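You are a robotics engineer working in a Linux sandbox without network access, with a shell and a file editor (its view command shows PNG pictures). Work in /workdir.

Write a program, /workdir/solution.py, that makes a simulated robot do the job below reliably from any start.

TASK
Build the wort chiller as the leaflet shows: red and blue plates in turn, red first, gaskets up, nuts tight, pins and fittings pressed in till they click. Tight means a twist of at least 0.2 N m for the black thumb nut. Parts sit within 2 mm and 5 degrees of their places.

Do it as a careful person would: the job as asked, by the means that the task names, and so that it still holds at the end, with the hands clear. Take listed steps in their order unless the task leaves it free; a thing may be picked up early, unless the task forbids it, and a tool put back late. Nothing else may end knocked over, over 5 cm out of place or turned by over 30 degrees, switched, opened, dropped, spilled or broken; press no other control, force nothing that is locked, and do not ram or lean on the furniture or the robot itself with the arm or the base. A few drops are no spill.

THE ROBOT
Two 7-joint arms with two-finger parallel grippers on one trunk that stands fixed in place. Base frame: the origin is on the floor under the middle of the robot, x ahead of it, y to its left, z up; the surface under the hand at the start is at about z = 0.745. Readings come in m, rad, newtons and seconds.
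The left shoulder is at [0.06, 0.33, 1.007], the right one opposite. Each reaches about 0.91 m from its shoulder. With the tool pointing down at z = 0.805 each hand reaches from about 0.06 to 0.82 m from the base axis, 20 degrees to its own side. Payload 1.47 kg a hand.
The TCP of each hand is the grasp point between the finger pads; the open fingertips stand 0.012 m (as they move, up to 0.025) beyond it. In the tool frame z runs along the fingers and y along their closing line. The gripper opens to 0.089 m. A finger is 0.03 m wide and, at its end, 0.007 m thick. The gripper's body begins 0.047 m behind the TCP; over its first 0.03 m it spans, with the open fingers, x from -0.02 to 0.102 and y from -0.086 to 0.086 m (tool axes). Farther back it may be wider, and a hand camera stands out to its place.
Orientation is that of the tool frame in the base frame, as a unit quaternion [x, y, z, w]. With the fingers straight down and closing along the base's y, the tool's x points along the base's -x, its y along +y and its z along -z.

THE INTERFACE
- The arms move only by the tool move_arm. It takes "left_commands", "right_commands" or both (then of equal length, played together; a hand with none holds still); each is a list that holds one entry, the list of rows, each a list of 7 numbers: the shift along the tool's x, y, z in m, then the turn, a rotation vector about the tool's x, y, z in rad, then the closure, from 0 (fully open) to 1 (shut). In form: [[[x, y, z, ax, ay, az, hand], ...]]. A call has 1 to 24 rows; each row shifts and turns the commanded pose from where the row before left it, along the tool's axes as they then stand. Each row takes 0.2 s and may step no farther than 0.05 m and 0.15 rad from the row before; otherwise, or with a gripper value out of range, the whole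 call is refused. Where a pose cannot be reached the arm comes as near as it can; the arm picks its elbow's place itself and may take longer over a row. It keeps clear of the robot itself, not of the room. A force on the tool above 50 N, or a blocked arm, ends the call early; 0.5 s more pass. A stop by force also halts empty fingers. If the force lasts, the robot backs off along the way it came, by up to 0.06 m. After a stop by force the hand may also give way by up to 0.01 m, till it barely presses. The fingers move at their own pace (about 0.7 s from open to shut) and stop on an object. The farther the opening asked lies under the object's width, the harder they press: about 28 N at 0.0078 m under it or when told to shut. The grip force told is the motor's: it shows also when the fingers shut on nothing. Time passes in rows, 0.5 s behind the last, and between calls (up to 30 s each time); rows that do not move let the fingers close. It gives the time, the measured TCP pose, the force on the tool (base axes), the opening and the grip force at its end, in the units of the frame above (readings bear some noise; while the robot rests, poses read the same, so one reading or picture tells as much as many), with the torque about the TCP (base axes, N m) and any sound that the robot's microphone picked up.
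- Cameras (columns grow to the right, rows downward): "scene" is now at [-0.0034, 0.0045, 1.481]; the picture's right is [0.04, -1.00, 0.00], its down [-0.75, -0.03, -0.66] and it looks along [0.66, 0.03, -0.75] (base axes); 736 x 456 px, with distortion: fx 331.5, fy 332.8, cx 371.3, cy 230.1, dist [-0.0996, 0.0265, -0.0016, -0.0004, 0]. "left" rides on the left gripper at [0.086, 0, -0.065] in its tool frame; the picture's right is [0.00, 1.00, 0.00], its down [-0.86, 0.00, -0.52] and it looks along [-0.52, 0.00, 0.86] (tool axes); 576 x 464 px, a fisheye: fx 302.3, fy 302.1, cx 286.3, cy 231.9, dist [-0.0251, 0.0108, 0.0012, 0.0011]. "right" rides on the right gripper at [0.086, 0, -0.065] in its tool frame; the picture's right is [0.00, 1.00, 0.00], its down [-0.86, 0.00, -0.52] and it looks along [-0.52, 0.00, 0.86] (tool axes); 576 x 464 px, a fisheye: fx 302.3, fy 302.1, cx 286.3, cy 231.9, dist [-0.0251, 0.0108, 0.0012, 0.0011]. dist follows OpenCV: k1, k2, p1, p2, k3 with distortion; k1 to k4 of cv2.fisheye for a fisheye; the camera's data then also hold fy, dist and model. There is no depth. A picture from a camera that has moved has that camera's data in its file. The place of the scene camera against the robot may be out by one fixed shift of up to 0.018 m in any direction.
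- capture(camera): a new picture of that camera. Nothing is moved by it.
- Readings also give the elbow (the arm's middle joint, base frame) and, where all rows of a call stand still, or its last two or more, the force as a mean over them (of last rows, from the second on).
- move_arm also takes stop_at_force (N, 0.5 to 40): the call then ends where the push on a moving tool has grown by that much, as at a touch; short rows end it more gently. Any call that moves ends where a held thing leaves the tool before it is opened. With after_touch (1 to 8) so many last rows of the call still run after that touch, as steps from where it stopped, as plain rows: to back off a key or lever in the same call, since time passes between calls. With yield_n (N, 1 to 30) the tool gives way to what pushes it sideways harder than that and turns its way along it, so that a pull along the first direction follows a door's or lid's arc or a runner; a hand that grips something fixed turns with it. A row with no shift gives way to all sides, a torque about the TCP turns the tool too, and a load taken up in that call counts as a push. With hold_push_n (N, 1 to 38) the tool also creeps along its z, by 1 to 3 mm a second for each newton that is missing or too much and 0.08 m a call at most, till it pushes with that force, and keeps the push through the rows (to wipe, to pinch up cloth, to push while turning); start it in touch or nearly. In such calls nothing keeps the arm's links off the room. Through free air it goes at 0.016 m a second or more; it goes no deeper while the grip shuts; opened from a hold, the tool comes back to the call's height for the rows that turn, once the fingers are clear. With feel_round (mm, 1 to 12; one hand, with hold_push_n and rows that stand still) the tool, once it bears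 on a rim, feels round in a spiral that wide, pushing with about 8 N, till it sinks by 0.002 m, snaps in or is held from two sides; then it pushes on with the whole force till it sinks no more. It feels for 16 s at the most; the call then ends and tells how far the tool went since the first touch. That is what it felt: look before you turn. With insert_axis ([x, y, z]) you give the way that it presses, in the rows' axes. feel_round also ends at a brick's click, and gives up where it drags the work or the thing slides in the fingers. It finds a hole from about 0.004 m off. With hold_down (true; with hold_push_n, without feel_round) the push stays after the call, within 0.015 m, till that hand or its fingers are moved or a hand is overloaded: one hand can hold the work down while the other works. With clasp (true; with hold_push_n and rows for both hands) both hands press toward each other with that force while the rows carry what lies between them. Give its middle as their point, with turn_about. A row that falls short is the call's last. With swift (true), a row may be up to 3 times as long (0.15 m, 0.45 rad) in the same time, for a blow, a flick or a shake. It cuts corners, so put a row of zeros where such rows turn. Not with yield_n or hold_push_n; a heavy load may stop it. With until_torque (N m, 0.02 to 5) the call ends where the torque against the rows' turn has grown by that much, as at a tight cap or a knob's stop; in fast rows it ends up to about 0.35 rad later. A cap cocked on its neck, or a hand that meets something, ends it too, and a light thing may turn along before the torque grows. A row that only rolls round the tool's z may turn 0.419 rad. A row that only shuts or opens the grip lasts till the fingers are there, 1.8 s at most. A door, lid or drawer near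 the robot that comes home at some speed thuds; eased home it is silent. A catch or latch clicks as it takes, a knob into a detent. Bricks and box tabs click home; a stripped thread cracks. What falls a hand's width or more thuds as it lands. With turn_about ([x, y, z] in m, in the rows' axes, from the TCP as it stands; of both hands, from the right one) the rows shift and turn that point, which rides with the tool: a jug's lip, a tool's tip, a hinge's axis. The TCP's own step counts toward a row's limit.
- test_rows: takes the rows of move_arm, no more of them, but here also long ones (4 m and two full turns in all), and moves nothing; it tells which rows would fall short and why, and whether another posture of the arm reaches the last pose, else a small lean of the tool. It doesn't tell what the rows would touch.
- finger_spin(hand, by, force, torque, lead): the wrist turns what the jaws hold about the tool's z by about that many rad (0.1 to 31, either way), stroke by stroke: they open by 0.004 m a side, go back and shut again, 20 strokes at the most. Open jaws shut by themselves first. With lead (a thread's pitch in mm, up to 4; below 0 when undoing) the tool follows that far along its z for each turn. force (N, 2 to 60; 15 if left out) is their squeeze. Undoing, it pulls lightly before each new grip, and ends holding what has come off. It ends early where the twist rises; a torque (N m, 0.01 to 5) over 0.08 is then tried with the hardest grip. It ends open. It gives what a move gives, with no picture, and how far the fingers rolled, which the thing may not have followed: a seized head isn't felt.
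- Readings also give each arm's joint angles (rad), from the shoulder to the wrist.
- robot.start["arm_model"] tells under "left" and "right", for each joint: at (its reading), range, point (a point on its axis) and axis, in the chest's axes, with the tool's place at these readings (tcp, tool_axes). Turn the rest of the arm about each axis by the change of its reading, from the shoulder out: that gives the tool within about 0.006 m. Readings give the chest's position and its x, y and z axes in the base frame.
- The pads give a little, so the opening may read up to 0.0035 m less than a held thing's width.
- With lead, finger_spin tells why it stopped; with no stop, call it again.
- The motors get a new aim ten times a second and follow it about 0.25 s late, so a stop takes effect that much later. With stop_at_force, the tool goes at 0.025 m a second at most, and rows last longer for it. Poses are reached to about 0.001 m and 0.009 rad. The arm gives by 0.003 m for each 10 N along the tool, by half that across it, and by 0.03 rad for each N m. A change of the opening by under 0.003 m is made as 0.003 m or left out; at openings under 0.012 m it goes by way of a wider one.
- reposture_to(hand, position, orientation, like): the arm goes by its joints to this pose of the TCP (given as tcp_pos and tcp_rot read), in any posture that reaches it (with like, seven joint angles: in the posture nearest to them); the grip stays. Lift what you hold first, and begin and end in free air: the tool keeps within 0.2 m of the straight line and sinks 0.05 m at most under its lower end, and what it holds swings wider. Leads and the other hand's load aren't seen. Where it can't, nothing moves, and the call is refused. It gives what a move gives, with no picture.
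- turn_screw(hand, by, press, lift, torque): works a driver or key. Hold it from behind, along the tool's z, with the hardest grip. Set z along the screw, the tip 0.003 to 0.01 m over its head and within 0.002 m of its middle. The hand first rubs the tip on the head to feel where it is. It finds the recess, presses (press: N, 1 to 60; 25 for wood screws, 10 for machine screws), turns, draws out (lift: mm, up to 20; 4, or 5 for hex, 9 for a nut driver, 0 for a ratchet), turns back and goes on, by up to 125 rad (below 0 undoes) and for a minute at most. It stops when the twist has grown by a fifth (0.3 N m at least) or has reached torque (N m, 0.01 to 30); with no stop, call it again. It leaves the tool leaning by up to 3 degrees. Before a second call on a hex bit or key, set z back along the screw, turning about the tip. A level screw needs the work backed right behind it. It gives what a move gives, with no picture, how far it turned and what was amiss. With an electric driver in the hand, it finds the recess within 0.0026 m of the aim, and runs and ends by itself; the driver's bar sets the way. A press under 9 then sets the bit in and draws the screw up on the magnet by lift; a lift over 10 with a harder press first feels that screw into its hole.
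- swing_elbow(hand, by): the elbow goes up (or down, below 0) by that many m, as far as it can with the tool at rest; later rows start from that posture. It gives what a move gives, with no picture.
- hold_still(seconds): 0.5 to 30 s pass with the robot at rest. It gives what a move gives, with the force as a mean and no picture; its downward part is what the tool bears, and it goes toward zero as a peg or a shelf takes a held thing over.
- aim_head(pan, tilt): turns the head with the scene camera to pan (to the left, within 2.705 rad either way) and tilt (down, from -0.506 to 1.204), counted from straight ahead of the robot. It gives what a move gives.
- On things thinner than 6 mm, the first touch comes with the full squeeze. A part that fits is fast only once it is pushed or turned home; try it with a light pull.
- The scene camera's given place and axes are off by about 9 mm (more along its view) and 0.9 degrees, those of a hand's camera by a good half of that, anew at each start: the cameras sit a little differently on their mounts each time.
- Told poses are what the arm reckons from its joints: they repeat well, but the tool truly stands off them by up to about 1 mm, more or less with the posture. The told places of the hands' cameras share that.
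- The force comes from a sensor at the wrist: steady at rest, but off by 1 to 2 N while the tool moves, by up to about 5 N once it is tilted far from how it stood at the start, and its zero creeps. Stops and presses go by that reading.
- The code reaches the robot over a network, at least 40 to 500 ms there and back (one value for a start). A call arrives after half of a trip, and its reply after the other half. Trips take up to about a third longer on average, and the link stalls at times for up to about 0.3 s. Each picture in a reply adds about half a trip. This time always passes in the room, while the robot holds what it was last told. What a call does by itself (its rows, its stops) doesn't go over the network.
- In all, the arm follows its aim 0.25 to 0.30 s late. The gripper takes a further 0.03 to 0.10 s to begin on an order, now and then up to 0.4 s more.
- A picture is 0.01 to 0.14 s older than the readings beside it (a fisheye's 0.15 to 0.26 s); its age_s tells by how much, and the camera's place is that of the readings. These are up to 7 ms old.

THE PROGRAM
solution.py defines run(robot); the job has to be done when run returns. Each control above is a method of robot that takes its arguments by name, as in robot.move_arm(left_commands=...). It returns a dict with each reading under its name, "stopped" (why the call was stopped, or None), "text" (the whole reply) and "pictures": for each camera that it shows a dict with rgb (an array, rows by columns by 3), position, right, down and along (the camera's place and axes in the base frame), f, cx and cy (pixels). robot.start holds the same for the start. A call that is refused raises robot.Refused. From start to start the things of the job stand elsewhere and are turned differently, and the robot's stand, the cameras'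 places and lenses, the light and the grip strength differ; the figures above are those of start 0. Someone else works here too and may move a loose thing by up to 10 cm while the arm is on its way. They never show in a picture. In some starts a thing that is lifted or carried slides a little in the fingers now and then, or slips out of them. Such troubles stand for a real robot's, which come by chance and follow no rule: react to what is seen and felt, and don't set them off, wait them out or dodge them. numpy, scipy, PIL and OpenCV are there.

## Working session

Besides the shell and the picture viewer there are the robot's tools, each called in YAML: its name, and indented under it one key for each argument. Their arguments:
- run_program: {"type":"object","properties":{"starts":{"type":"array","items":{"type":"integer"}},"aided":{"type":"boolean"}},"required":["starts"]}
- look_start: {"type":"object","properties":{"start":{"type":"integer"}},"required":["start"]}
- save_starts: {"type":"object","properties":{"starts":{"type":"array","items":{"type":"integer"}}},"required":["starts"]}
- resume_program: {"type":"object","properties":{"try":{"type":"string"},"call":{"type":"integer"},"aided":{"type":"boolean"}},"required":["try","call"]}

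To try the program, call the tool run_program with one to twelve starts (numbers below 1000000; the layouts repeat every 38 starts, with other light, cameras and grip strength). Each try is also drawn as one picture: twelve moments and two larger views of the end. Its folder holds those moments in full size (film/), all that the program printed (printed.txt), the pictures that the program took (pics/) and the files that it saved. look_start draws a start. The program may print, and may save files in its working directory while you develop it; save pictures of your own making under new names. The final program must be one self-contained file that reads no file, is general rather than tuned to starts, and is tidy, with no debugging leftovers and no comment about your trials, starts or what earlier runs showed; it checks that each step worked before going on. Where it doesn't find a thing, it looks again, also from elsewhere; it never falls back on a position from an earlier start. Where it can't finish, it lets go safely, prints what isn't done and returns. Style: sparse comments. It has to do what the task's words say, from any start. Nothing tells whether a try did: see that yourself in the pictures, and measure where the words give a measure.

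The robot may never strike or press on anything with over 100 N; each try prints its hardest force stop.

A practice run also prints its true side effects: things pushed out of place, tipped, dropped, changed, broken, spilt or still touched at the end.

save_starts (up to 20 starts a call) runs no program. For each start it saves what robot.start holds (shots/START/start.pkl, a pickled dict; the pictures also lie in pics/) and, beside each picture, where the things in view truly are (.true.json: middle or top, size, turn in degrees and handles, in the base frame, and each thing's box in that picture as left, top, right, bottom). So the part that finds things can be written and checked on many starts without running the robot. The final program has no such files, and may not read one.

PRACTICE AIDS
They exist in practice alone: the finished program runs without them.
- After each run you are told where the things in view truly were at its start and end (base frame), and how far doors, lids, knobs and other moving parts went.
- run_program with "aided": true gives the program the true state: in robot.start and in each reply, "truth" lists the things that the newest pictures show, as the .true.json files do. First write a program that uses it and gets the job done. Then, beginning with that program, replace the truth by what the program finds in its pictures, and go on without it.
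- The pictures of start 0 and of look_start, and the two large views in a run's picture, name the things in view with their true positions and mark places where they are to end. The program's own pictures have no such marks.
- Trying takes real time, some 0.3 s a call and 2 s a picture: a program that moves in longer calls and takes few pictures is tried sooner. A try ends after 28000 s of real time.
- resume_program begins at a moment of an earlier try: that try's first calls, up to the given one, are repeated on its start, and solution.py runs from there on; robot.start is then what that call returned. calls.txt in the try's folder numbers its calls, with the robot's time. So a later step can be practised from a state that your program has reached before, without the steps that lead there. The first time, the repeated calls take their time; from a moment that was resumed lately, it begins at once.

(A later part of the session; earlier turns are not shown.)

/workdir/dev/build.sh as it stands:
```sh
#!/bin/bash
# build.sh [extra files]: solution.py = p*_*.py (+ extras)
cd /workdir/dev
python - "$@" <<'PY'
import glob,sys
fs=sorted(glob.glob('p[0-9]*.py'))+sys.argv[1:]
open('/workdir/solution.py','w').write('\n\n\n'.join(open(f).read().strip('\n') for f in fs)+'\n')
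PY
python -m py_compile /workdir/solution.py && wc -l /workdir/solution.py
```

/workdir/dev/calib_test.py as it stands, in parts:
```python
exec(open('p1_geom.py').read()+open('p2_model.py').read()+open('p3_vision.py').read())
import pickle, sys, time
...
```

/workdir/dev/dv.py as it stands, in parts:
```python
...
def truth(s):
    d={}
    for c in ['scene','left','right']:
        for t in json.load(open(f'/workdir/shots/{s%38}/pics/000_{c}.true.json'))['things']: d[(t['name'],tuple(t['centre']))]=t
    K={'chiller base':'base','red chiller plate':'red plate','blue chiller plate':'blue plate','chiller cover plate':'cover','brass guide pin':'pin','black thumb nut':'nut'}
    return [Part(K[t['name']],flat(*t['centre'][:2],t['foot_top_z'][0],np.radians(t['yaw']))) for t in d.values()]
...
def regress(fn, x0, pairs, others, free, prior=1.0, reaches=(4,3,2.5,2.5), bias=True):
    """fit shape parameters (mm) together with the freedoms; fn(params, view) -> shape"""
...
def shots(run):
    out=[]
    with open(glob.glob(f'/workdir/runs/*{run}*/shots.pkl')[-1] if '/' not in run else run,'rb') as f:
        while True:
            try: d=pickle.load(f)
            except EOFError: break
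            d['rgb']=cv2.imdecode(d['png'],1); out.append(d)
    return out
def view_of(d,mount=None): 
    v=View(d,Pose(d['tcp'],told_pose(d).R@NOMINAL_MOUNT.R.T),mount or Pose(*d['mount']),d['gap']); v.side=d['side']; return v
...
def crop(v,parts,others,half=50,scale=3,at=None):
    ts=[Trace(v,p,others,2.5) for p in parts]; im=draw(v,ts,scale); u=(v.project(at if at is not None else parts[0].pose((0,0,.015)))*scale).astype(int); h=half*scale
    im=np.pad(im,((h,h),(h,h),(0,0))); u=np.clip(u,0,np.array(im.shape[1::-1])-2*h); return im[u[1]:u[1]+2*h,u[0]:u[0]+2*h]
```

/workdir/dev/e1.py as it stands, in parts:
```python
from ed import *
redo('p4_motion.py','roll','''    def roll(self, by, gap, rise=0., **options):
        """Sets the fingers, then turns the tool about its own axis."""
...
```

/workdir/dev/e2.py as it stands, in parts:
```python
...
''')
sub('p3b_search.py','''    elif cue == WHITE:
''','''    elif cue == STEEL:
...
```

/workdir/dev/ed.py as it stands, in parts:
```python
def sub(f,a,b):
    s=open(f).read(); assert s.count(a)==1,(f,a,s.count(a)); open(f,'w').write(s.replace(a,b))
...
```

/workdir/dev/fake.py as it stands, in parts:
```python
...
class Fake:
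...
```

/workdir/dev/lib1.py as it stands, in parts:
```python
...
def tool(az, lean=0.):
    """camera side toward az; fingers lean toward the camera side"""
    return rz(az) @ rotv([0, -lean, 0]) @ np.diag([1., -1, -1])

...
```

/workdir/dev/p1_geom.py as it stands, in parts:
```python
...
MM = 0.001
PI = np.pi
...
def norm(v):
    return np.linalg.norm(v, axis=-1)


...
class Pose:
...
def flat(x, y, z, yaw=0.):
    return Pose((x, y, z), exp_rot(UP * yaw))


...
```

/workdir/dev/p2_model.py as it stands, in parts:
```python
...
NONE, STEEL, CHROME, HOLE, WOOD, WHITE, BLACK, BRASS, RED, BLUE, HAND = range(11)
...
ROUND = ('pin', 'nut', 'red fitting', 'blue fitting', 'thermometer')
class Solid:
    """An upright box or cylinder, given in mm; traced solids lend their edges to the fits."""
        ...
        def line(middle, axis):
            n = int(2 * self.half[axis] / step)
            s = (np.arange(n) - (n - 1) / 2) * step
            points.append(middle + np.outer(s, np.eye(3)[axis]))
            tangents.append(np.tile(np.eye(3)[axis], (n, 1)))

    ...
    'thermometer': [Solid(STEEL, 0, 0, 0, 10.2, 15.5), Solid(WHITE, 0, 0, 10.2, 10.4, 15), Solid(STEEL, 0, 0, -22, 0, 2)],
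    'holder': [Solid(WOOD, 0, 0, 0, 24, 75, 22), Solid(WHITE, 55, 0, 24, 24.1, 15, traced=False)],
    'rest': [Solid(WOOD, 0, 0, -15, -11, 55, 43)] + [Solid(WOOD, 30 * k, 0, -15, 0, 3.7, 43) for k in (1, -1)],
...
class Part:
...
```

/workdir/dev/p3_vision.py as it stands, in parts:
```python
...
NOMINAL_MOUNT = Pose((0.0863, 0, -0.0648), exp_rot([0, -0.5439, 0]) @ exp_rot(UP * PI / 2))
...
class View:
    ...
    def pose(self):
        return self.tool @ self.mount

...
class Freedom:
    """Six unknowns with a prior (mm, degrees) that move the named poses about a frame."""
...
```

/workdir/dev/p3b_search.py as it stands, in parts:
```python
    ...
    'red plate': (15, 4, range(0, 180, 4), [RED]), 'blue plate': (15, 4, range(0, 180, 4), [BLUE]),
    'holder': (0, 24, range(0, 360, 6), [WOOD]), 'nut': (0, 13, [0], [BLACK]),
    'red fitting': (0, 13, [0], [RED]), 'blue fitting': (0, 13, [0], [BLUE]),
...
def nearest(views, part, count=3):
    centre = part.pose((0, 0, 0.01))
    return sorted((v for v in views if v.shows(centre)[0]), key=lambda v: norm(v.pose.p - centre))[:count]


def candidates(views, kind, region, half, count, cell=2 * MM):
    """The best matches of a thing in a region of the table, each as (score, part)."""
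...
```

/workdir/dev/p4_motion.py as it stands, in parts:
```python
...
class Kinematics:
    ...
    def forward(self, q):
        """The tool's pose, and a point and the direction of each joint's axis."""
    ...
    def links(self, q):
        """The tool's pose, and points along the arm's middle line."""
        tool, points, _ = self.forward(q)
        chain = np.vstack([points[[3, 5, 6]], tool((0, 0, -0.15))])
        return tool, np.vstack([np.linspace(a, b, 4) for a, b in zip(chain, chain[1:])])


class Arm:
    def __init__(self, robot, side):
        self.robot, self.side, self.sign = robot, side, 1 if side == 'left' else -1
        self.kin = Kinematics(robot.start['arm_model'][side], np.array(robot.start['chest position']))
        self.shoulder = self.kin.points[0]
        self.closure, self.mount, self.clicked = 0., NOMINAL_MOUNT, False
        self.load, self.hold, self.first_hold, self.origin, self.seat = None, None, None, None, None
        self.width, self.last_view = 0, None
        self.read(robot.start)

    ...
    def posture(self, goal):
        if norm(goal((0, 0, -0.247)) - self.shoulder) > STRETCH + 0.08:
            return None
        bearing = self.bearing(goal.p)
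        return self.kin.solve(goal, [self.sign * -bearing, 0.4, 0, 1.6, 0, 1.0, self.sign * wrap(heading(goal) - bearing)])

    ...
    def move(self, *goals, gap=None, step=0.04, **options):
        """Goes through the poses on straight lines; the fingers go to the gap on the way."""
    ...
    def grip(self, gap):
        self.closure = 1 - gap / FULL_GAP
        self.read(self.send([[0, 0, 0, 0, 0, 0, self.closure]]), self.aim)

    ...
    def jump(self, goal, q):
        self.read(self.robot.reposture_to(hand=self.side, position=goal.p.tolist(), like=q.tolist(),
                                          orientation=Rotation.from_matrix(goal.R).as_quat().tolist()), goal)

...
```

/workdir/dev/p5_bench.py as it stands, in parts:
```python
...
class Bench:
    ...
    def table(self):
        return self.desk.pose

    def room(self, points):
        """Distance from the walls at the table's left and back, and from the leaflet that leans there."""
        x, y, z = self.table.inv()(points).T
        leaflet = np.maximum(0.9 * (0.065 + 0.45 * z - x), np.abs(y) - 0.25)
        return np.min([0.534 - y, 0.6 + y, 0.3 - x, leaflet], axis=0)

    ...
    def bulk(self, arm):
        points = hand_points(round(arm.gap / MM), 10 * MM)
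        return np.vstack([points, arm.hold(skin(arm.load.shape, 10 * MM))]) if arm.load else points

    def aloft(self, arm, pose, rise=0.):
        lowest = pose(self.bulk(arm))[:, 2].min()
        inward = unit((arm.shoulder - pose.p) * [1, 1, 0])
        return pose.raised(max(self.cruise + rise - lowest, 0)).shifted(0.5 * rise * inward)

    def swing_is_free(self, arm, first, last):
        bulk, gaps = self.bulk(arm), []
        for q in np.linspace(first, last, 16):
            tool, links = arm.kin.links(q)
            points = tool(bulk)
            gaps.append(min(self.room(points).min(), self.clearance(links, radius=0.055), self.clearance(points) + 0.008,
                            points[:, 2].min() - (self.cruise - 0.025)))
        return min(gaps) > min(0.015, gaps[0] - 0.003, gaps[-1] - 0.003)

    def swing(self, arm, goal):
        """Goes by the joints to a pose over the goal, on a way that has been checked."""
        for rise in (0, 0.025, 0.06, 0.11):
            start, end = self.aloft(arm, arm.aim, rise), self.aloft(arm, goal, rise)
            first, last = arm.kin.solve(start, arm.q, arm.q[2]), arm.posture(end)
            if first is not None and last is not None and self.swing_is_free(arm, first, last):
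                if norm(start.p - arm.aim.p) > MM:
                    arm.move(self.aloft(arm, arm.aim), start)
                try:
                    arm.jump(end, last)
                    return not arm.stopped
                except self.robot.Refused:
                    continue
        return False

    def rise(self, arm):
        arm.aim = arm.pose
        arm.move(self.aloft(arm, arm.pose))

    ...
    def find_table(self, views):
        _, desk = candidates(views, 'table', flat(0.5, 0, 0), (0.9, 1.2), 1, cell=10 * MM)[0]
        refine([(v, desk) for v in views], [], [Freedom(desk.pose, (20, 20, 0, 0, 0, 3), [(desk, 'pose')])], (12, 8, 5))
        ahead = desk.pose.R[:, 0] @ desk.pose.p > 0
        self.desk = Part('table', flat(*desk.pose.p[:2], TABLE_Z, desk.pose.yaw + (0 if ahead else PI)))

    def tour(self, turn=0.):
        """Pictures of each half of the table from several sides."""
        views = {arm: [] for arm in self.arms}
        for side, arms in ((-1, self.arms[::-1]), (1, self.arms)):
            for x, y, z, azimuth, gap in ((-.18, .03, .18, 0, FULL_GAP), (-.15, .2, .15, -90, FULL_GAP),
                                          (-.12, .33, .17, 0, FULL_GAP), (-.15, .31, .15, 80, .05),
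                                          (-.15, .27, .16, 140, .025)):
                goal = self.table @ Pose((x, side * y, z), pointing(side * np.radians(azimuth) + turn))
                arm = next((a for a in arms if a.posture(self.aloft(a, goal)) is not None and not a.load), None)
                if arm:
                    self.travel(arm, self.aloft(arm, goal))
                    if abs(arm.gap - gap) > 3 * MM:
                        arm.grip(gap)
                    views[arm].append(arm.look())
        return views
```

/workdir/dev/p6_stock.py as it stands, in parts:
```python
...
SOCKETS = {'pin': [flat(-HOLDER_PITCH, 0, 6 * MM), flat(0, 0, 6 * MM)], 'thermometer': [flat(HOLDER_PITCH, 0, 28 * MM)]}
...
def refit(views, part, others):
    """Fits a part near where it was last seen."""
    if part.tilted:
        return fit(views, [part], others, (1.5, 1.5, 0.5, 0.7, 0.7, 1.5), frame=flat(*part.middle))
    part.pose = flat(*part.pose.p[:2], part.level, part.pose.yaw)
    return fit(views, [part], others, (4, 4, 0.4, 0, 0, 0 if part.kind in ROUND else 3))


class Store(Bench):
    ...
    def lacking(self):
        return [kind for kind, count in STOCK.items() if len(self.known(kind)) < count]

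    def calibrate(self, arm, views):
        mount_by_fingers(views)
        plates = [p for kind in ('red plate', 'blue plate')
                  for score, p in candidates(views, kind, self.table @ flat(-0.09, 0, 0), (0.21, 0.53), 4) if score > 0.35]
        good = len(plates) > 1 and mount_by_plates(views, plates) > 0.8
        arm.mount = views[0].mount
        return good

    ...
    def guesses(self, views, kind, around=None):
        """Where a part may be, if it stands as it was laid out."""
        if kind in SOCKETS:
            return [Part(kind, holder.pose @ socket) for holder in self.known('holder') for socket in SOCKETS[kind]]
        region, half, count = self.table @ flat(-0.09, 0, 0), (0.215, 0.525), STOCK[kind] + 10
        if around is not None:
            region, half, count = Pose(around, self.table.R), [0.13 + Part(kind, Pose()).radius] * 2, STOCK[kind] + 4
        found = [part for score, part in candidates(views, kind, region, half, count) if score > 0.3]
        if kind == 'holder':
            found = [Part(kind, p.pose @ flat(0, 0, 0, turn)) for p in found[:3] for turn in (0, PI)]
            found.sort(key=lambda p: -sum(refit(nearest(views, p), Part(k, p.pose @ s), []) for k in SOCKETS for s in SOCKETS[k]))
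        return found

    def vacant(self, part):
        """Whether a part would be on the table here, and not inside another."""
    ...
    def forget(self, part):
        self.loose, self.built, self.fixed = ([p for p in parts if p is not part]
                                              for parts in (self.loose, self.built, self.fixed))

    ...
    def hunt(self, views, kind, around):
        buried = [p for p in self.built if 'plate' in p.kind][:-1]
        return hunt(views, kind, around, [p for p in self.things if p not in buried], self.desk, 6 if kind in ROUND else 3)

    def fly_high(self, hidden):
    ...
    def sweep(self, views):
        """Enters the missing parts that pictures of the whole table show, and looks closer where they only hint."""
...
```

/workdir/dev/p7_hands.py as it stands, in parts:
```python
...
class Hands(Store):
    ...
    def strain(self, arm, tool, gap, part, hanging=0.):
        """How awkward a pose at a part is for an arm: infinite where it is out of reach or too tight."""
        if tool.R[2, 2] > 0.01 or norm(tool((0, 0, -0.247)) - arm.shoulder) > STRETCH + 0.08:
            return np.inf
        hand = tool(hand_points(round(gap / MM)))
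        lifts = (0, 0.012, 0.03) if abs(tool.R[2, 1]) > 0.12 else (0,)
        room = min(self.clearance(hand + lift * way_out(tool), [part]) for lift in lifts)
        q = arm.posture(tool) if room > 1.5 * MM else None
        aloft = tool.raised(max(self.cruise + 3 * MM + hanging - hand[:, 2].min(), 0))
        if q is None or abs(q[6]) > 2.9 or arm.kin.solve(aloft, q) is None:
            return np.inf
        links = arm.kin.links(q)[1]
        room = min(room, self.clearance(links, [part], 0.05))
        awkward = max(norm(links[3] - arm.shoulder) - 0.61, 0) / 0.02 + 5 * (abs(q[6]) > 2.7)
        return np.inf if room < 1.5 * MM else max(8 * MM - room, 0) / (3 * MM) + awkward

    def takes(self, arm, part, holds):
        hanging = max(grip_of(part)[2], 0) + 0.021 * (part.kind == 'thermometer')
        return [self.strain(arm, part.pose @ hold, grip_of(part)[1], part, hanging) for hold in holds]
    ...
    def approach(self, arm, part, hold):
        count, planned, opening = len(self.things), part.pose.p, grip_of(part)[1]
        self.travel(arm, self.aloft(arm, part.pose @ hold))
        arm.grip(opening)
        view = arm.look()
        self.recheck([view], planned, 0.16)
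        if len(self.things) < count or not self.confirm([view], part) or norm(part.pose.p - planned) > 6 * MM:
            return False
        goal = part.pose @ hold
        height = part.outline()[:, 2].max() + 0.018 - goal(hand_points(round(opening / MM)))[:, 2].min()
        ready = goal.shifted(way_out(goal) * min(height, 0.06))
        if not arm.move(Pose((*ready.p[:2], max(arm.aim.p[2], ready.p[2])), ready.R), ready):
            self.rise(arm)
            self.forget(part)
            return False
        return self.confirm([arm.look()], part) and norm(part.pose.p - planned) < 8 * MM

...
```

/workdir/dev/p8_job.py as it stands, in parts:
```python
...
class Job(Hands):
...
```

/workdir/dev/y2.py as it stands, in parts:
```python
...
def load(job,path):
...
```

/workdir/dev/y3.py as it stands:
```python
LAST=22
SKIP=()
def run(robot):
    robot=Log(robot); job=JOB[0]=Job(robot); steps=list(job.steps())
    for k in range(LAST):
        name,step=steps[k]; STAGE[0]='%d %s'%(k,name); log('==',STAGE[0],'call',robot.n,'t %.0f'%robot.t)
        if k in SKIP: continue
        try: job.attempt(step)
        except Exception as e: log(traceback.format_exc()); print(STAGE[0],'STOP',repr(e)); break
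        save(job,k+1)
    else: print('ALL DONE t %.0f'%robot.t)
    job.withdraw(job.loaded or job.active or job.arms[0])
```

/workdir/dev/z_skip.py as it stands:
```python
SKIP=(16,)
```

```bash
cd /workdir/runs; sed -n '566,600p' 021_start12/calls.txt | cut -c1-420; ls 021_start12 021_start12/film; cat /workdir/dev/dv.py
```

```text
566 826.6 s move_arm
567 827.5 s move_arm
568 828.7 s move_arm
569 833.1 s reposture_to
570 834.5 s move_arm
571 835.7 s hold_still
572 835.9 s capture
573 837.3 s move_arm
574 838.5 s move_arm
575 839.7 s move_arm
576 843.0 s reposture_to
577 845.2 s reposture_to
578 846.5 s move_arm
579 847.7 s hold_still
580 847.9 s capture
581 850.9 s reposture_to
582 852.1 s hold_still
583 852.3 s capture
584 854.3 s reposture_to
585 855.7 s hold_still
586 855.9 s capture
587 862.7 s reposture_to
588 866.1 s reposture_to
589 867.0 s move_arm
590 868.3 s move_arm
591 869.2 s move_arm
592 870.8 s reposture_to
593 871.9 s reposture_to
594 872.9 s move_arm
595 874.2 s move_arm
596 875.2 s move_arm
597 876.6 s reposture_to
598 878.0 s move_arm
599 879.3 s hold_still
600 879.5 s capture
021_start12:
calls.txt
film
film.png
log.txt
pics
printed.txt
shots.pkl
solution.py
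state_1.pkl
state_10.pkl
state_11.pkl
state_12.pkl
state_13.pkl
state_14.pkl
state_15.pkl
state_16.pkl
state_18.pkl
state_19.pkl
state_2.pkl
state_20.pkl
state_3.pkl
state_4.pkl
state_5.pkl
state_6.pkl
state_7.pkl
state_8.pkl
state_9.pkl
times.txt

021_start12/film:
00_0s.png
01_37s.png
02_86s.png
03_122s.png
04_176s.png
05_248s.png
06_344s.png
07_474s.png
08_650s.png
09_759s.png
10_889s.png
11_992s.png
import pickle, sys, time, json, glob
for _f in sorted(glob.glob('/workdir/dev/p[0-9]*.py')): exec(compile(open(_f).read(),_f,'exec'))
from mont import mont
np.set_printoptions(precision=3, suppress=True, linewidth=160)
NOM=Pose((0.0863,0,-0.0648),np.array([[0,1,0],[-0.8557,0,-0.5175],[-0.5175,0,0.8557]]).T/1.0)
u,_,vt=np.linalg.svd(NOM.R); NOM.R=u@vt
def draw(view, traces, scale=2, gamma=0.8):
    im=cv2.resize((255*(view.data['rgb']/255.)**gamma).astype(np.uint8),None,fx=scale,fy=scale,interpolation=cv2.INTER_CUBIC)
    for t in traces:
        if not len(t): continue
        for u,g in zip(view.project(t.part.pose(t.local)),t.agreement()):
            x,y=np.round((u+0.5)*scale-1).astype(int)
            im[y:y+2,x:x+2]=(0,255,0) if g else (255,0,255)
    return im
def truth(s):
    d={}
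    for c in ['scene','left','right']:
        for t in json.load(open(f'/workdir/shots/{s%38}/pics/000_{c}.true.json'))['things']: d[(t['name'],tuple(t['centre']))]=t
    K={'chiller base':'base','red chiller plate':'red plate','blue chiller plate':'blue plate','chiller cover plate':'cover','brass guide pin':'pin','black thumb nut':'nut'}
    return [Part(K[t['name']],flat(*t['centre'][:2],t['foot_top_z'][0],np.radians(t['yaw']))) for t in d.values()]
def oldview(c,mount=NOM):
    return View(c,Pose(c['tcp'],told_pose(c).R@NOM.R.T),mount,c['gap'])
from scipy.spatial import cKDTree
def regress(fn, x0, pairs, others, free, prior=1.0, reaches=(4,3,2.5,2.5), bias=True):
    """fit shape parameters (mm) together with the freedoms; fn(params, view) -> shape"""
    x=np.array(x0,float); b=0.
    for reach in reaches:
        for v,p in pairs: p.shape=fn(x,v)
        if free: refine(pairs,others,free,[reach])
        n=len(x)+1; N=n+6*len(free); rows=[]
        for v,p in pairs:
            t=Trace(v,p,others,2.0)
            if len(t)<6: continue
            t.measure(reach); r,g=t.residual(); eye=p.pose.inv()(v.pose.p); step=max(2.0*norm(p.pose.p-v.pose.p)/v.focal[0],0.8*MM)
            pts=lambda sh: np.vstack([s.edges(eye,step)[0] for s in sh if s.traced])
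            A=pts(p.shape); idx=cKDTree(A).query(t.local)[1]; J=np.zeros((len(t),N))
            for k in range(len(x)):
                B=pts(fn(x+1e-7*np.eye(len(x))[k],v))
                if len(B)!=len(A): B=2*A-pts(fn(x-1e-7*np.eye(len(x))[k],v))
                J[:,k]=(((B-A)[idx]/1e-7)@p.pose.R.T*g).sum(1)
            J[:,len(x)]=-1*bias
            for k,f in enumerate(free):
                j=f.jacobian(t,g)
                if j is not None: J[:,n+6*k:n+6*k+6]=j
            rows.append((J,r,t.weight))
        J,r,w0=(np.concatenate(a) for a in zip(*rows))
        P=np.r_[[1/prior**2]*len(x),10,np.concatenate([f.sigma**-2 for f in free]+[[]])]; X=np.r_[x-x0,0,np.concatenate([f.x for f in free]+[[]])]
        d=np.zeros(N)
        for it in range(5):
            w=0.5*w0/(1+((r+J@d)/(0.2*reach))**2); H=J.T@(J*w[:,None])+np.diag(P); d=-np.linalg.solve(H,J.T@(w*r)+P*X)
        x=x+d[:len(x)]; b=d[len(x)]
        for k,f in enumerate(free): f.x=f.x+d[n+6*k:n+6*k+6]; f.apply()
    for v,p in pairs: p.shape=fn(x,v)
    print('params',x,'sd',np.sqrt(np.diag(np.linalg.inv(H)))[:len(x)],'bias %.2f med %.2f n %d'%(b,np.median(abs(r+J@d)[w0>.3]),len(r)))
    return x
def start(s): return pickle.load(open(f'/workdir/shots/{s}/start.pkl','rb'))
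def start_views(s):
    st=start(s); out=[View(st['pictures']['scene'])]
    for c in ('left','right'):
        d=st['pictures'][c]; out.append(View(d,Pose(st[c+'_tcp_pos'],told_pose(d).R@NOMINAL_MOUNT.R.T),NOMINAL_MOUNT,st[c+'_finger_gap']))
    return out
def shots(run):
    out=[]
    with open(glob.glob(f'/workdir/runs/*{run}*/shots.pkl')[-1] if '/' not in run else run,'rb') as f:
        while True:
            try: d=pickle.load(f)
            except EOFError: break
            d['rgb']=cv2.imdecode(d['png'],1); out.append(d)
    return out
def view_of(d,mount=None): 
    v=View(d,Pose(d['tcp'],told_pose(d).R@NOMINAL_MOUNT.R.T),mount or Pose(*d['mount']),d['gap']); v.side=d['side']; return v
def survey14(s):
    CAL=pickle.load(open('/workdir/dev/cal14.pkl','rb'))
    return [view_of(d,Pose(*CAL[s,d['side']])) for d in shots(f'014_start{s}')[2:]], (flat(0.8,0.01,0.745) if s!=49 else flat(.573,-.562,0.745,-PI/4))
def crop(v,parts,others,half=50,scale=3,at=None):
    ts=[Trace(v,p,others,2.5) for p in parts]; im=draw(v,ts,scale); u=(v.project(at if at is not None else parts[0].pose((0,0,.015)))*scale).astype(int); h=half*scale
    im=np.pad(im,((h,h),(h,h),(0,0))); u=np.clip(u,0,np.array(im.shape[1::-1])-2*h); return im[u[1]:u[1]+2*h,u[0]:u[0]+2*h]
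```

View /workdir/runs/021_start12/film.png

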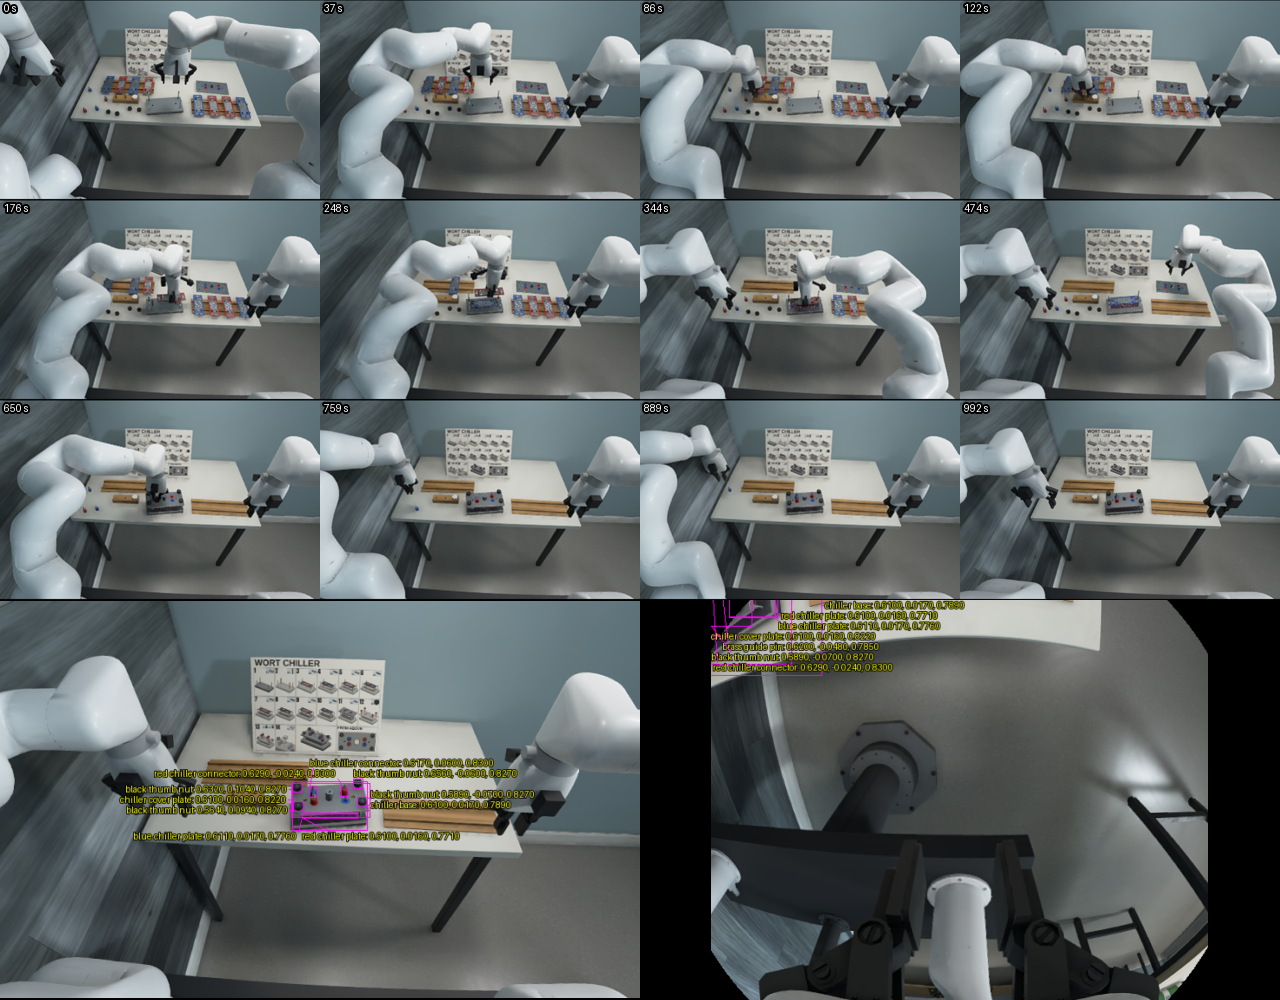

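```bash
cd /workdir/dev; cat > t37.py <<'EOF'
# offline replay of the survey on stored views
from fake import *
from multiprocessing import Pool
import os
def survey_views(run):
    out=[]
    with open(run+'/shots.pkl','rb') as f:
        while len(out)<12:
            try: d=pickle.load(f)
            except EOFError: break
            if out and d.get('name','')!=out[0].get('name',''): break
            d['rgb']=cv2.imdecode(d['png'],1); out.append(d)
    return out
def prep(run):
    n=int(run.split('start')[1]); J=Job(Fake(n%38)); S=survey_views(run); cache='/tmp/cal_%s.pkl'%os.path.basename(run)
    V=[view_of(d,NOMINAL_MOUNT) for d in S]; first,V=V[:2],V[2:]
    if os.path.exists(cache):
        desk,T=pickle.load(open(cache,'rb')); J.desk=Part('table',Pose(*desk))
        for v,(a,b) in zip(V,T): v.tool,v.mount=Pose(*a),Pose(*b)
        return J,V
    J.find_table(first); ok=[]
    for arm in J.arms:
        own=[v for v in V if v.side==arm.side]
        if len(own)>2: ok.append(J.calibrate(arm,own))
    for v in first: v.mount=next(a.mount for a in J.arms if a.side==v.side)
    J.find_table(V+[v for v in first if any(w.side==v.side for w in V)])
    if not all(ok): print(run,'CAL FAIL')
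    pickle.dump(((J.table.p,J.table.R),[((v.tool.p,v.tool.R),(v.mount.p,v.mount.R)) for v in V]),open(cache,'wb'))
    return J,V
def work(run):
    J,V=prep(run); Q={}; old=globals()['refit']
    J.search=lambda *a: None; J.hunt=lambda *a: []
    def spy(views,part,others):
        q=old(views,part,others)
        if len(others) or part.kind not in SOCKETS: Q.setdefault(part.kind,[]).append(q)
        return q
    globals()['refit']=spy; J.sweep(V); globals()['refit']=old
    return '%s lack %s | '%(os.path.basename(run),J.lacking())+' '.join('%s %s'%(k[0]+k.split()[-1][:2],','.join('%.0f'%(100*q) for q in v)) for k,v in Q.items())
RUNS=sorted(r for k in ('017','018','019','020','021','022','023','024') for r in glob.glob('/workdir/runs/%s_*'%k))
if __name__=='__main__':
    cv2.setNumThreads(1)
    for l in Pool(2).imap(work,RUNS): print(l,flush=True)
EOF
time python t37.py
```

```text
017_start112 lack [] | 
017_start76 lack [] | 
017_start79 lack [] | 
017_start85 lack [] | 
018_start114 lack [] | 
018_start123 lack [] | 
018_start132 lack [] | 
018_start143 lack ['holder', 'thermometer', 'pin'] | 
019_start155 lack ['thermometer', 'pin'] | 
019_start163 lack [] | 
019_start170 lack [] | 
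019_start177 lack [] | 
020_start190 lack [] | 
020_start197 lack [] | 
020_start204 lack [] | 
020_start211 lack [] | 
020_start218 lack [] | 
020_start225 lack [] | 
020_start232 lack ['blue fitting'] | 
020_start239 lack [] | 
021_start12 lack [] | 
021_start13 lack ['holder', 'thermometer', 'pin'] | 
021_start16 lack [] | 
021_start19 lack ['thermometer', 'pin'] | 
real	2m38.770s
user	5m12.091s
sys	0m0.834s
```

```bash
cd /workdir/dev; cat > t38.py <<'EOF'
from t37 import *
import dv
ims=[]
for run in ['018_start143','019_start155','021_start13','021_start19','021_start16']:
    J,V=prep('/workdir/runs/'+run); n=int(run.split('start')[1])%38
    pins=sorted([t for t in truth(n) if t.kind=='pin'],key=lambda p:-p.pose.p[1]); d=pins[1].pose.p-pins[0].pose.p; H=flat(*pins[1].pose.p[:2],.745,np.arctan2(d[1],d[0]))
    print(run,'true',H.p,np.degrees(H.yaw))
    for s,p in candidates(V,'holder',J.table@flat(-0.09,0,0),(0.215,0.525),4): print('   cand %.2f'%s,p.pose.p,np.degrees(p.pose.yaw).round())
    for p in J.guesses(V,'holder')[:3]:
        a=p.pose; q=refit(nearest(V,p),p,[]); print('   guess',a.p,round(np.degrees(a.yaw)),'->',p.pose.p,round(np.degrees(p.pose.yaw)),'q %.2f'%q)
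    p=Part('holder',H); vs=nearest(V,p); o=pins+[Part('thermometer',H@SOCKETS['thermometer'][0])]; print('   from truth q %.2f'%refit(vs,p,o),p.pose.p,np.degrees(p.pose.yaw))
    ims.append(np.hstack([crop(v,[p],o,half=90,scale=2) for v in vs]))
cv2.imwrite('/workdir/pics/m.png',np.vstack(ims[:4])[...,::-1])
EOF
python t38.py
```

```text
018_start143 true [0.635 0.248 0.745] -85.84035770628736
   cand 0.47 [0.632 0.286 0.745] 96.0
   cand 0.38 [0.636 0.236 0.745] -84.0
   cand 0.30 [0.778 0.168 0.745] 0.0
   cand 0.29 [ 0.614 -0.284  0.745] 0.0
   guess [0.636 0.236 0.745] -84 -> [0.635 0.238 0.744] -86 q 0.49
   guess [0.636 0.236 0.745] 96 -> [0.635 0.238 0.744] 94 q 0.49
   guess [0.632 0.286 0.745] -84 -> [0.632 0.285 0.744] -86 q 0.44
   from truth q 0.70 [0.635 0.248 0.745] -86.30961125246561
019_start155 true [0.628 0.241 0.745] -97.38604315126729
   cand 0.47 [0.632 0.277 0.745] 84.0
   cand 0.39 [0.628 0.227 0.745] -96.0
   cand 0.34 [0.752 0.409 0.745] 174.0
   cand 0.32 [0.802 0.413 0.745] -0.0
   guess [0.628 0.227 0.745] -96 -> [0.626 0.229 0.744] -98 q 0.58
   guess [0.632 0.277 0.745] 84 -> [0.633 0.278 0.745] 82 q 0.50
   guess [0.752 0.409 0.745] -6 -> [0.749 0.409 0.745] -7 q 0.24
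   from truth q 0.81 [0.628 0.24  0.745] -97.80715210275277
021_start13 true [0.628 0.254 0.745] -95.29008120537128
   cand 0.48 [0.631 0.291 0.745] 84.0
   cand 0.39 [0.749 0.417 0.745] -180.0
   cand 0.38 [0.627 0.241 0.745] -96.0
   cand 0.34 [ 0.662 -0.299  0.745] 6.0
   guess [0.627 0.241 0.745] -96 -> [0.626 0.245 0.745] -95 q 0.53
   guess [0.631 0.291 0.745] 84 -> [0.63  0.29  0.745] 85 q 0.51
   guess [0.749 0.417 0.745] -180 -> [0.75  0.416 0.745] -178 q 0.11
   from truth q 0.77 [0.627 0.253 0.745] -94.8661469277981
021_start19 true [0.642 0.25  0.745] -108.10376303450666
   cand 0.48 [0.654 0.283 0.745] 72.0
   cand 0.38 [0.638 0.235 0.745] -108.0
   cand 0.37 [0.778 0.423 0.745] 12.0
   cand 0.33 [ 0.646 -0.309  0.745] 6.0
   guess [0.638 0.235 0.745] -108 -> [0.638 0.24  0.745] -109 q 0.67
   guess [0.638 0.235 0.745] 72 -> [0.638 0.241 0.745] 71 q 0.67
   guess [0.778 0.423 0.745] -168 -> [0.777 0.423 0.745] -169 q 0.15
   from truth q 0.91 [0.641 0.25  0.745] -108.66954808812974
021_start16 true [0.63  0.255 0.745] -82.74680538727466
   cand 0.47 [0.63  0.258 0.745] -84.0
   cand 0.39 [0.624 0.308 0.745] 96.0
   cand 0.34 [0.787 0.42  0.745] 0.0
   cand 0.30 [0.636 0.208 0.745] -84.0
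   guess [0.63  0.258 0.745] -84 -> [0.629 0.256 0.745] -83 q 0.87
   guess [0.624 0.308 0.745] 96 -> [0.623 0.309 0.745] 97 q 0.46
   guess [0.624 0.308 0.745] -84 -> [0.623 0.309 0.745] -83 q 0.46
   from truth q 0.92 [0.629 0.256 0.745] -82.63665902210668
```

View /workdir/pics/m.png

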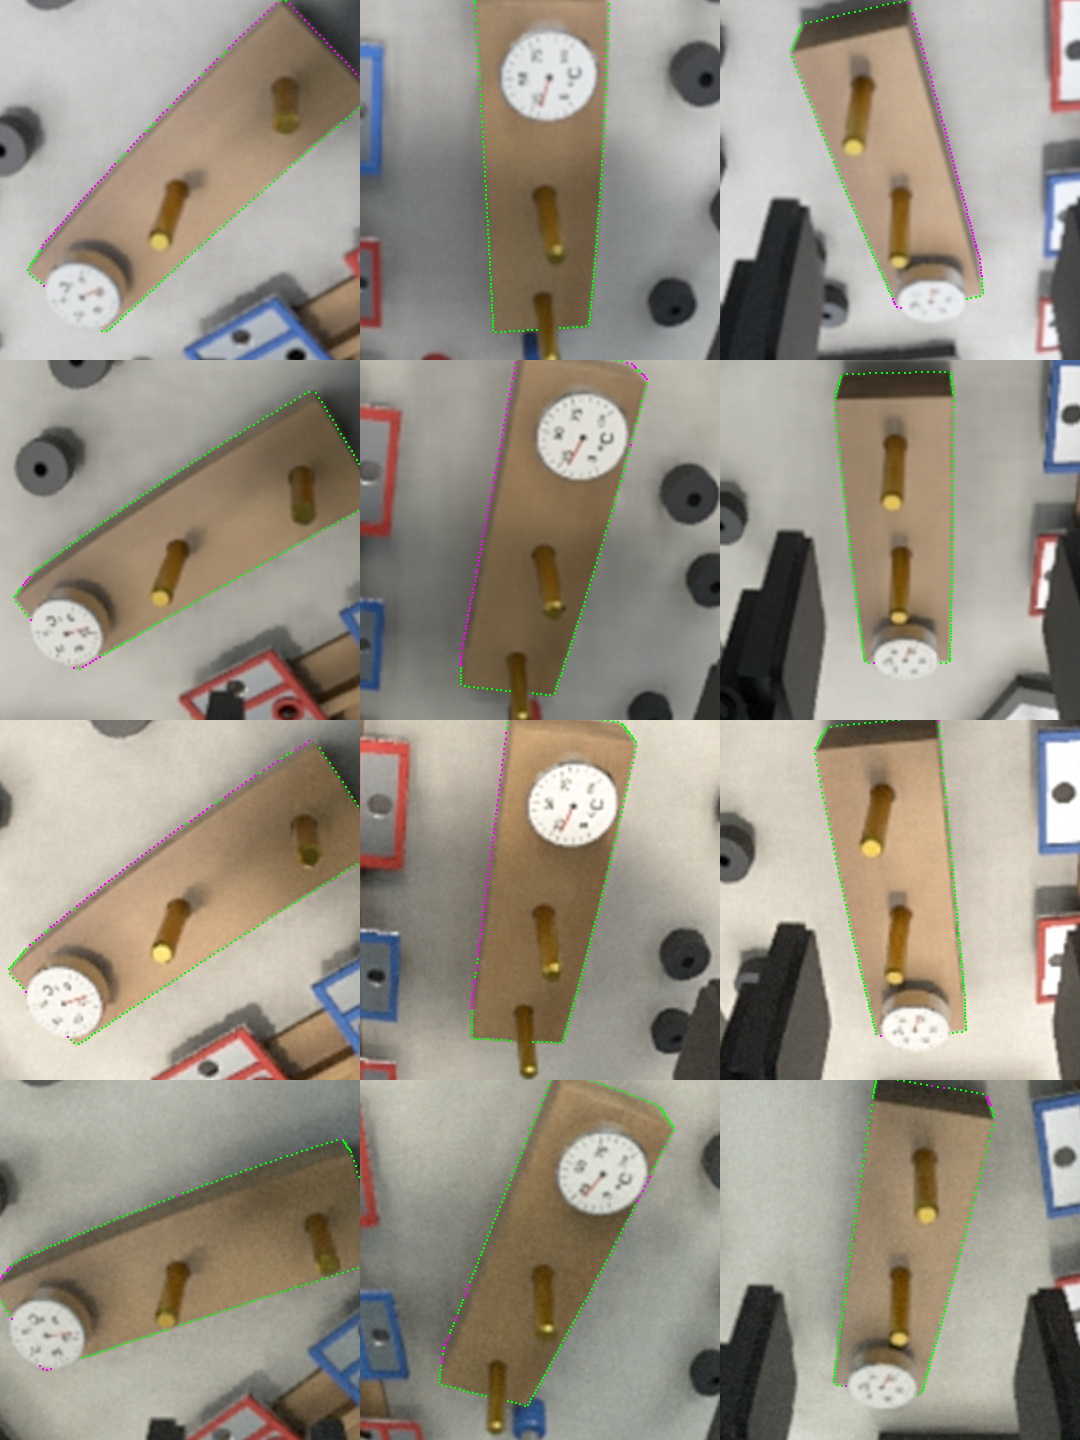

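```bash
cd /workdir/dev; cat ed.py; cat > t39.py <<'EOF'
from t37 import *
pairs=[];free=[];others=[]
for run in ['018_start143','019_start155','021_start13','021_start19','021_start16','021_start12']:
    J,V=prep('/workdir/runs/'+run); n=int(run.split('start')[1])%38
    pins=sorted([t for t in truth(n) if t.kind=='pin'],key=lambda p:-p.pose.p[1]); d=pins[1].pose.p-pins[0].pose.p; H=flat(*pins[1].pose.p[:2],.745,np.arctan2(d[1],d[0]))
    p=Part('holder',H); vs=nearest(V,p,4); o=pins+[Part('thermometer',H@SOCKETS['thermometer'][0])]; refit(vs,p,o)
    regress(lambda x,v:[Solid(WOOD,0,0,0,x[2],x[0],x[1])],[75,22,24],[(v,p) for v in vs],o,[Freedom(p.pose,(2,2,0.01,0,0,1),[(p,'pose')])],prior=3,bias=False)
J,V=prep('/workdir/runs/020_start232'); J.search=lambda *a: None; J.hunt=lambda *a: []; J.sweep(V); print([(p.kind,p.pose.p) for p in J.things if 'fitt' in p.kind])
ims=[]
for s,p in candidates(V,'blue fitting',J.table@flat(-0.09,0,0),(0.215,0.525),12):
    a=p.pose.p; print('%.2f'%s,a,J.vacant(p),'%.2f'%refit(nearest(V,p),p,J.things),p.pose.p)
    if s>.3 and J.vacant(p): ims.append(np.hstack([crop(v,[p],J.things,half=40,scale=3) for v in nearest(V,p)]))
cv2.imwrite('/workdir/pics/m.png',np.vstack(ims[:4])[...,::-1])
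EOF
python t39.py
```

```text
def sub(f,a,b):
    s=open(f).read(); assert s.count(a)==1,(f,a,s.count(a)); open(f,'w').write(s.replace(a,b))
def redo(f,name,text):
    """replace method/function `name` in file f"""
    import re
    s=open(f).read(); m=re.search(r'^( *)def %s\('%name,s,re.M); ind=len(m.group(1))
    n=re.search(r'\n+(?= {0,%d}\S)'%ind,s[m.end():]); end=m.end()+n.start() if n else len(s.rstrip('\n'))
    open(f,'w').write(s[:m.start()]+text.strip('\n')+s[end:])
params [74.339 21.646 24.335] sd [0.123 0.078 0.235] bias -0.00 med 0.31 n 904
params [74.406 21.623 24.321] sd [0.12  0.077 0.24 ] bias -0.00 med 0.18 n 874
params [74.557 21.436 24.798] sd [0.124 0.078 0.268] bias -0.00 med 0.26 n 886
params [74.69  21.711 24.226] sd [0.124 0.075 0.223] bias -0.00 med 0.24 n 890
params [74.643 21.752 24.322] sd [0.121 0.066 0.217] bias -0.00 med 0.19 n 847
params [74.449 21.839 24.134] sd [0.133 0.063 0.227] bias -0.00 med 0.14 n 887
[('red fitting', array([0.61 , 0.358, 0.745])), ('red fitting', array([0.655, 0.48 , 0.745])), ('blue fitting', array([0.543, 0.378, 0.745]))]
0.53 [0.578 0.471 0.745] True 0.46 [0.576 0.474 0.745]
0.51 [0.545 0.379 0.745] False 0.89 [0.542 0.378 0.745]
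0.43 [0.839 0.449 0.745] False 0.30 [0.836 0.447 0.745]
0.43 [ 0.557 -0.451  0.745] False 0.40 [ 0.559 -0.449  0.745]
0.41 [ 0.801 -0.207  0.745] False 0.23 [ 0.802 -0.208  0.745]
0.37 [ 0.769 -0.291  0.745] False 0.41 [ 0.769 -0.289  0.745]
0.35 [0.727 0.457 0.745] False 0.48 [0.728 0.454 0.745]
0.34 [0.825 0.313 0.745] False 0.28 [0.823 0.313 0.745]
0.34 [0.854 0.489 0.745] False 0.13 [0.856 0.495 0.745]
0.31 [0.728 0.499 0.745] False 0.40 [0.728 0.499 0.745]
0.30 [ 0.663 -0.415  0.745] False 0.41 [ 0.661 -0.415  0.745]
0.28 [ 0.567 -0.197  0.745] False 0.29 [ 0.569 -0.196  0.745]
```

View /workdir/pics/m.png

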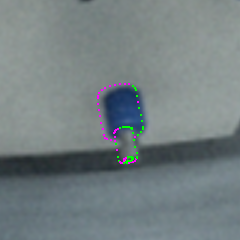

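```bash
cd /workdir/dev; python - <<'EOF'
from ed import *
sub('p2_model.py',"Solid(WOOD, 0, 0, 0, 24, 75, 22), Solid(WHITE, 55, 0, 24, 24.1, 15, traced=False)]","Solid(WOOD, 0, 0, 0, 24.3, 74.5, 21.7)]")
sub('p3b_search.py',"'holder': (0, 24, range(0, 360, 6), [WOOD])","'holder': (0, 24, range(0, 180, 4), [WOOD])")
sub('p4_motion.py','''        """The tool's pose, and points along the arm's middle line."""
        tool, points, _ = self.forward(q)
        chain = np.vstack([points[[3, 5, 6]], tool((0, 0, -0.15))])
        return tool, np.vstack([np.linspace(a, b, 4) for a, b in zip(chain, chain[1:])])''','''        """The tool's pose, and points along the arm's middle line and in the bulge of its wrist."""
        tool, points, axes = self.forward(q)
        chain = np.vstack([points[[3, 5, 6]], tool((0, 0, -0.15))])
        bulge = points[5] + np.outer([0.04, -0.04], axes[5])
        return tool, np.vstack([np.linspace(a, b, 4) for a, b in zip(chain, chain[1:])] + [bulge])''')
sub('p6_stock.py','''            found = [Part(kind, p.pose @ flat(0, 0, 0, turn)) for p in found[:3] for turn in (0, PI)]
            found.sort(''','''            found = [Part(kind, p.pose @ flat(x * MM, 0, 0)) for p in found[:3] for x in range(-40, 41, 8)]
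            found.sort(key=lambda p: -refit(nearest(views, p), p, []))
            found = [Part(kind, p.pose @ flat(0, 0, 0, turn)) for p in found[:2] for turn in (0, PI)]
            found.sort(''')
sub('p6_stock.py','''                if (arm, turn) not in [o[:2] for o in options] and arm.posture(goal) is not None \\
                        and self.room(goal(self.bulk(arm))).min() > 0.01:
''','''                if (arm, turn) not in [o[:2] for o in options] and self.roomy(arm, goal):
''')
sub('p5_bench.py','''    def swing_is_free(''','''    def roomy(self, arm, goal):
        """Whether an arm reaches a pose, well clear of the walls."""
        q = arm.posture(goal)
        return q is not None and min(self.room(goal(self.bulk(arm))).min(), self.room(arm.kin.links(q)[1]).min() - 0.05) > 0.01

    def swing_is_free(''')
sub('p5_bench.py',"if a.posture(self.aloft(a, goal)) is not None and not a.load), None)","if self.roomy(a, self.aloft(a, goal)) and not a.load), None)")
sub('p6_stock.py','''        buried = [p for p in self.built if 'plate' in p.kind][:-1]
        return hunt(views, kind, around, [p for p in self.things if p not in buried], self.desk, 6 if kind in ROUND else 3)''','''        buried = [p for p in self.built if 'plate' in p.kind][:-1]
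        known = [p for p in self.things if p not in buried]
        return hunt(views, kind, around, known, self.desk, 6 if kind in ROUND else 3) if views else []''')
# remember where a hand has met something
sub('p4_motion.py',"        self.width, self.last_view = 0, None\n","        self.width, self.last_view, self.mishaps = 0, None, []\n")
sub('p7_hands.py',"""        awkward = max(norm(links[3] - arm.shoulder) - 0.61, 0) / 0.02 + 5 * (abs(q[6]) > 2.7)
""","""        awkward = max(norm(links[3] - arm.shoulder) - 0.61, 0) / 0.02 + 5 * (abs(q[6]) > 2.7)
        for bad in arm.mishaps:
            if norm((bad.p - tool.p)[:2]) < 0.025:
                awkward += 2 * (abs(bad.R[:, 1] @ tool.R[:, 1]) > 0.9) + 2 * (bad.R[:, 2] @ tool.R[:, 2] > 0.995)
""")
sub('p7_hands.py',"""            self.rise(arm)
            self.forget(part)
            return False
""","""            arm.mishaps.append(goal)
            self.rise(arm)
            self.forget(part)
            return False
""")
sub('p7_hands.py',"""            arm.grip(opening)
        arm.move(ready)
""","""            arm.grip(opening)
        arm.mishaps.append(goal)
        arm.move(ready)
""")
sub('p5_bench.py',"""                    arm.jump(end, last)
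                    return not arm.stopped
""","""                    arm.jump(end, last)
                    arm.mishaps += [end] * bool(arm.stopped)
                    return not arm.stopped
""")
EOF
sed -n 30,60p t12.py; python t37.py | grep -v 'lack \[\]'; time python t12.py
```

```text
        arm,part,hold,turned=way; cant=np.arcsin(-hold.R[2,1]); lean=np.arcsin(hold.R[2,0]); cost=J.takes(arm,part,[hold])[0]; tip=hold(UP*fingertip(grip_of(part)[0]))
        tag='%s%s%d'%(kind.split()[-1][:2],arm.side[0].upper(),round(np.degrees(lean)))+'/%.0f'%cost+'*'*int(abs(cant)>.01)+('x%.0fz%.0f'%(abs(tip[0])*1e3,(tip[2]-.014*abs(np.sin(lean))+abs(cant)*.026)*1e3) if 'plate' in kind else '')
        if abs(lean)>.3 or cost>2.5 or abs(cant)>.01 or ('plate' in kind and not tag.endswith('x0z-6')): out.append(tag)
        J.loose.remove(part); part.pose=J.base.pose@turned; J.built.append(part); J.active=arm
        if kind in ROUND and kind!='nut' and not J.poke(part,[part.pose(UP*part.top)],.004)[0]: out.append('NOPOKE')
    for i,j in CORNERS:
        a,R,l=J.stance(J.base.pose((i*STUD_X,j*STUD_Y,.068))); l and out.append('T%s%.0f'%(a.side[0].upper(),np.degrees(l))); J.active=a
    print(n,' '.join(out),'%.0f/%.0fs'%(slow,time.time()-t0),flush=True)
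020_start232 lack ['blue fitting'] | 
0 TR6 2/13s
1  1/10s
2  1/9s
3 TL9 1/8s
4 plL8/2*x0z-2 1/9s
5  2/8s
6  2/8s
7  1/6s
8  1/8s
9  1/8s
10 TL6 1/6s
11 plR30/2x44z-6 1/7s
12  2/8s
13  1/6s
14 TR2 2/11s
15 TR4 2/9s
16  2/7s
17  2/8s
18 TR9 2/14s
19  1/6s
20  3/10s
21 plL8/2*x0z-2 coR22/0 1/8s
22  1/6s
23  2/10s
24  2/8s
25 TR2 2/10s
26  1/7s
27 plL8/2*x0z-2 TR2 2/9s
28  1/7s
29  2/8s
30 TR4 1/10s
31  2/8s
32  2/7s
33 TL9 1/8s
34 TR2 TL4 2/11s
35  1/6s
36 TR9 2/13s
37 plL30/2x0z-6 1/7s
real	5m21.722s
user	5m21.356s
sys	0m0.124s
```

```bash
cd /workdir/dev; grep -n "mishaps\|roomy" p*.py; ./build.sh y0.py y2.py y3.py z_skip.py; ls /workdir/runs | tail -5
```

```text
p4_motion.py:71:        self.width, self.last_view, self.mishaps = 0, None, []
p5_bench.py:46:    def roomy(self, arm, goal):
p5_bench.py:70:                    arm.mishaps += [end] * bool(arm.stopped)
p5_bench.py:113:                arm = next((a for a in arms if self.roomy(a, self.aloft(a, goal)) and not a.load), None)
p6_stock.py:115:                if (arm, turn) not in [o[:2] for o in options] and self.roomy(arm, goal):
p7_hands.py:75:        for bad in arm.mishaps:
p7_hands.py:147:            arm.mishaps.append(goal)
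p7_hands.py:174:        arm.mishaps.append(goal)
1977 /workdir/solution.py
020_start239
021_start12
021_start13
021_start16
021_start19
```

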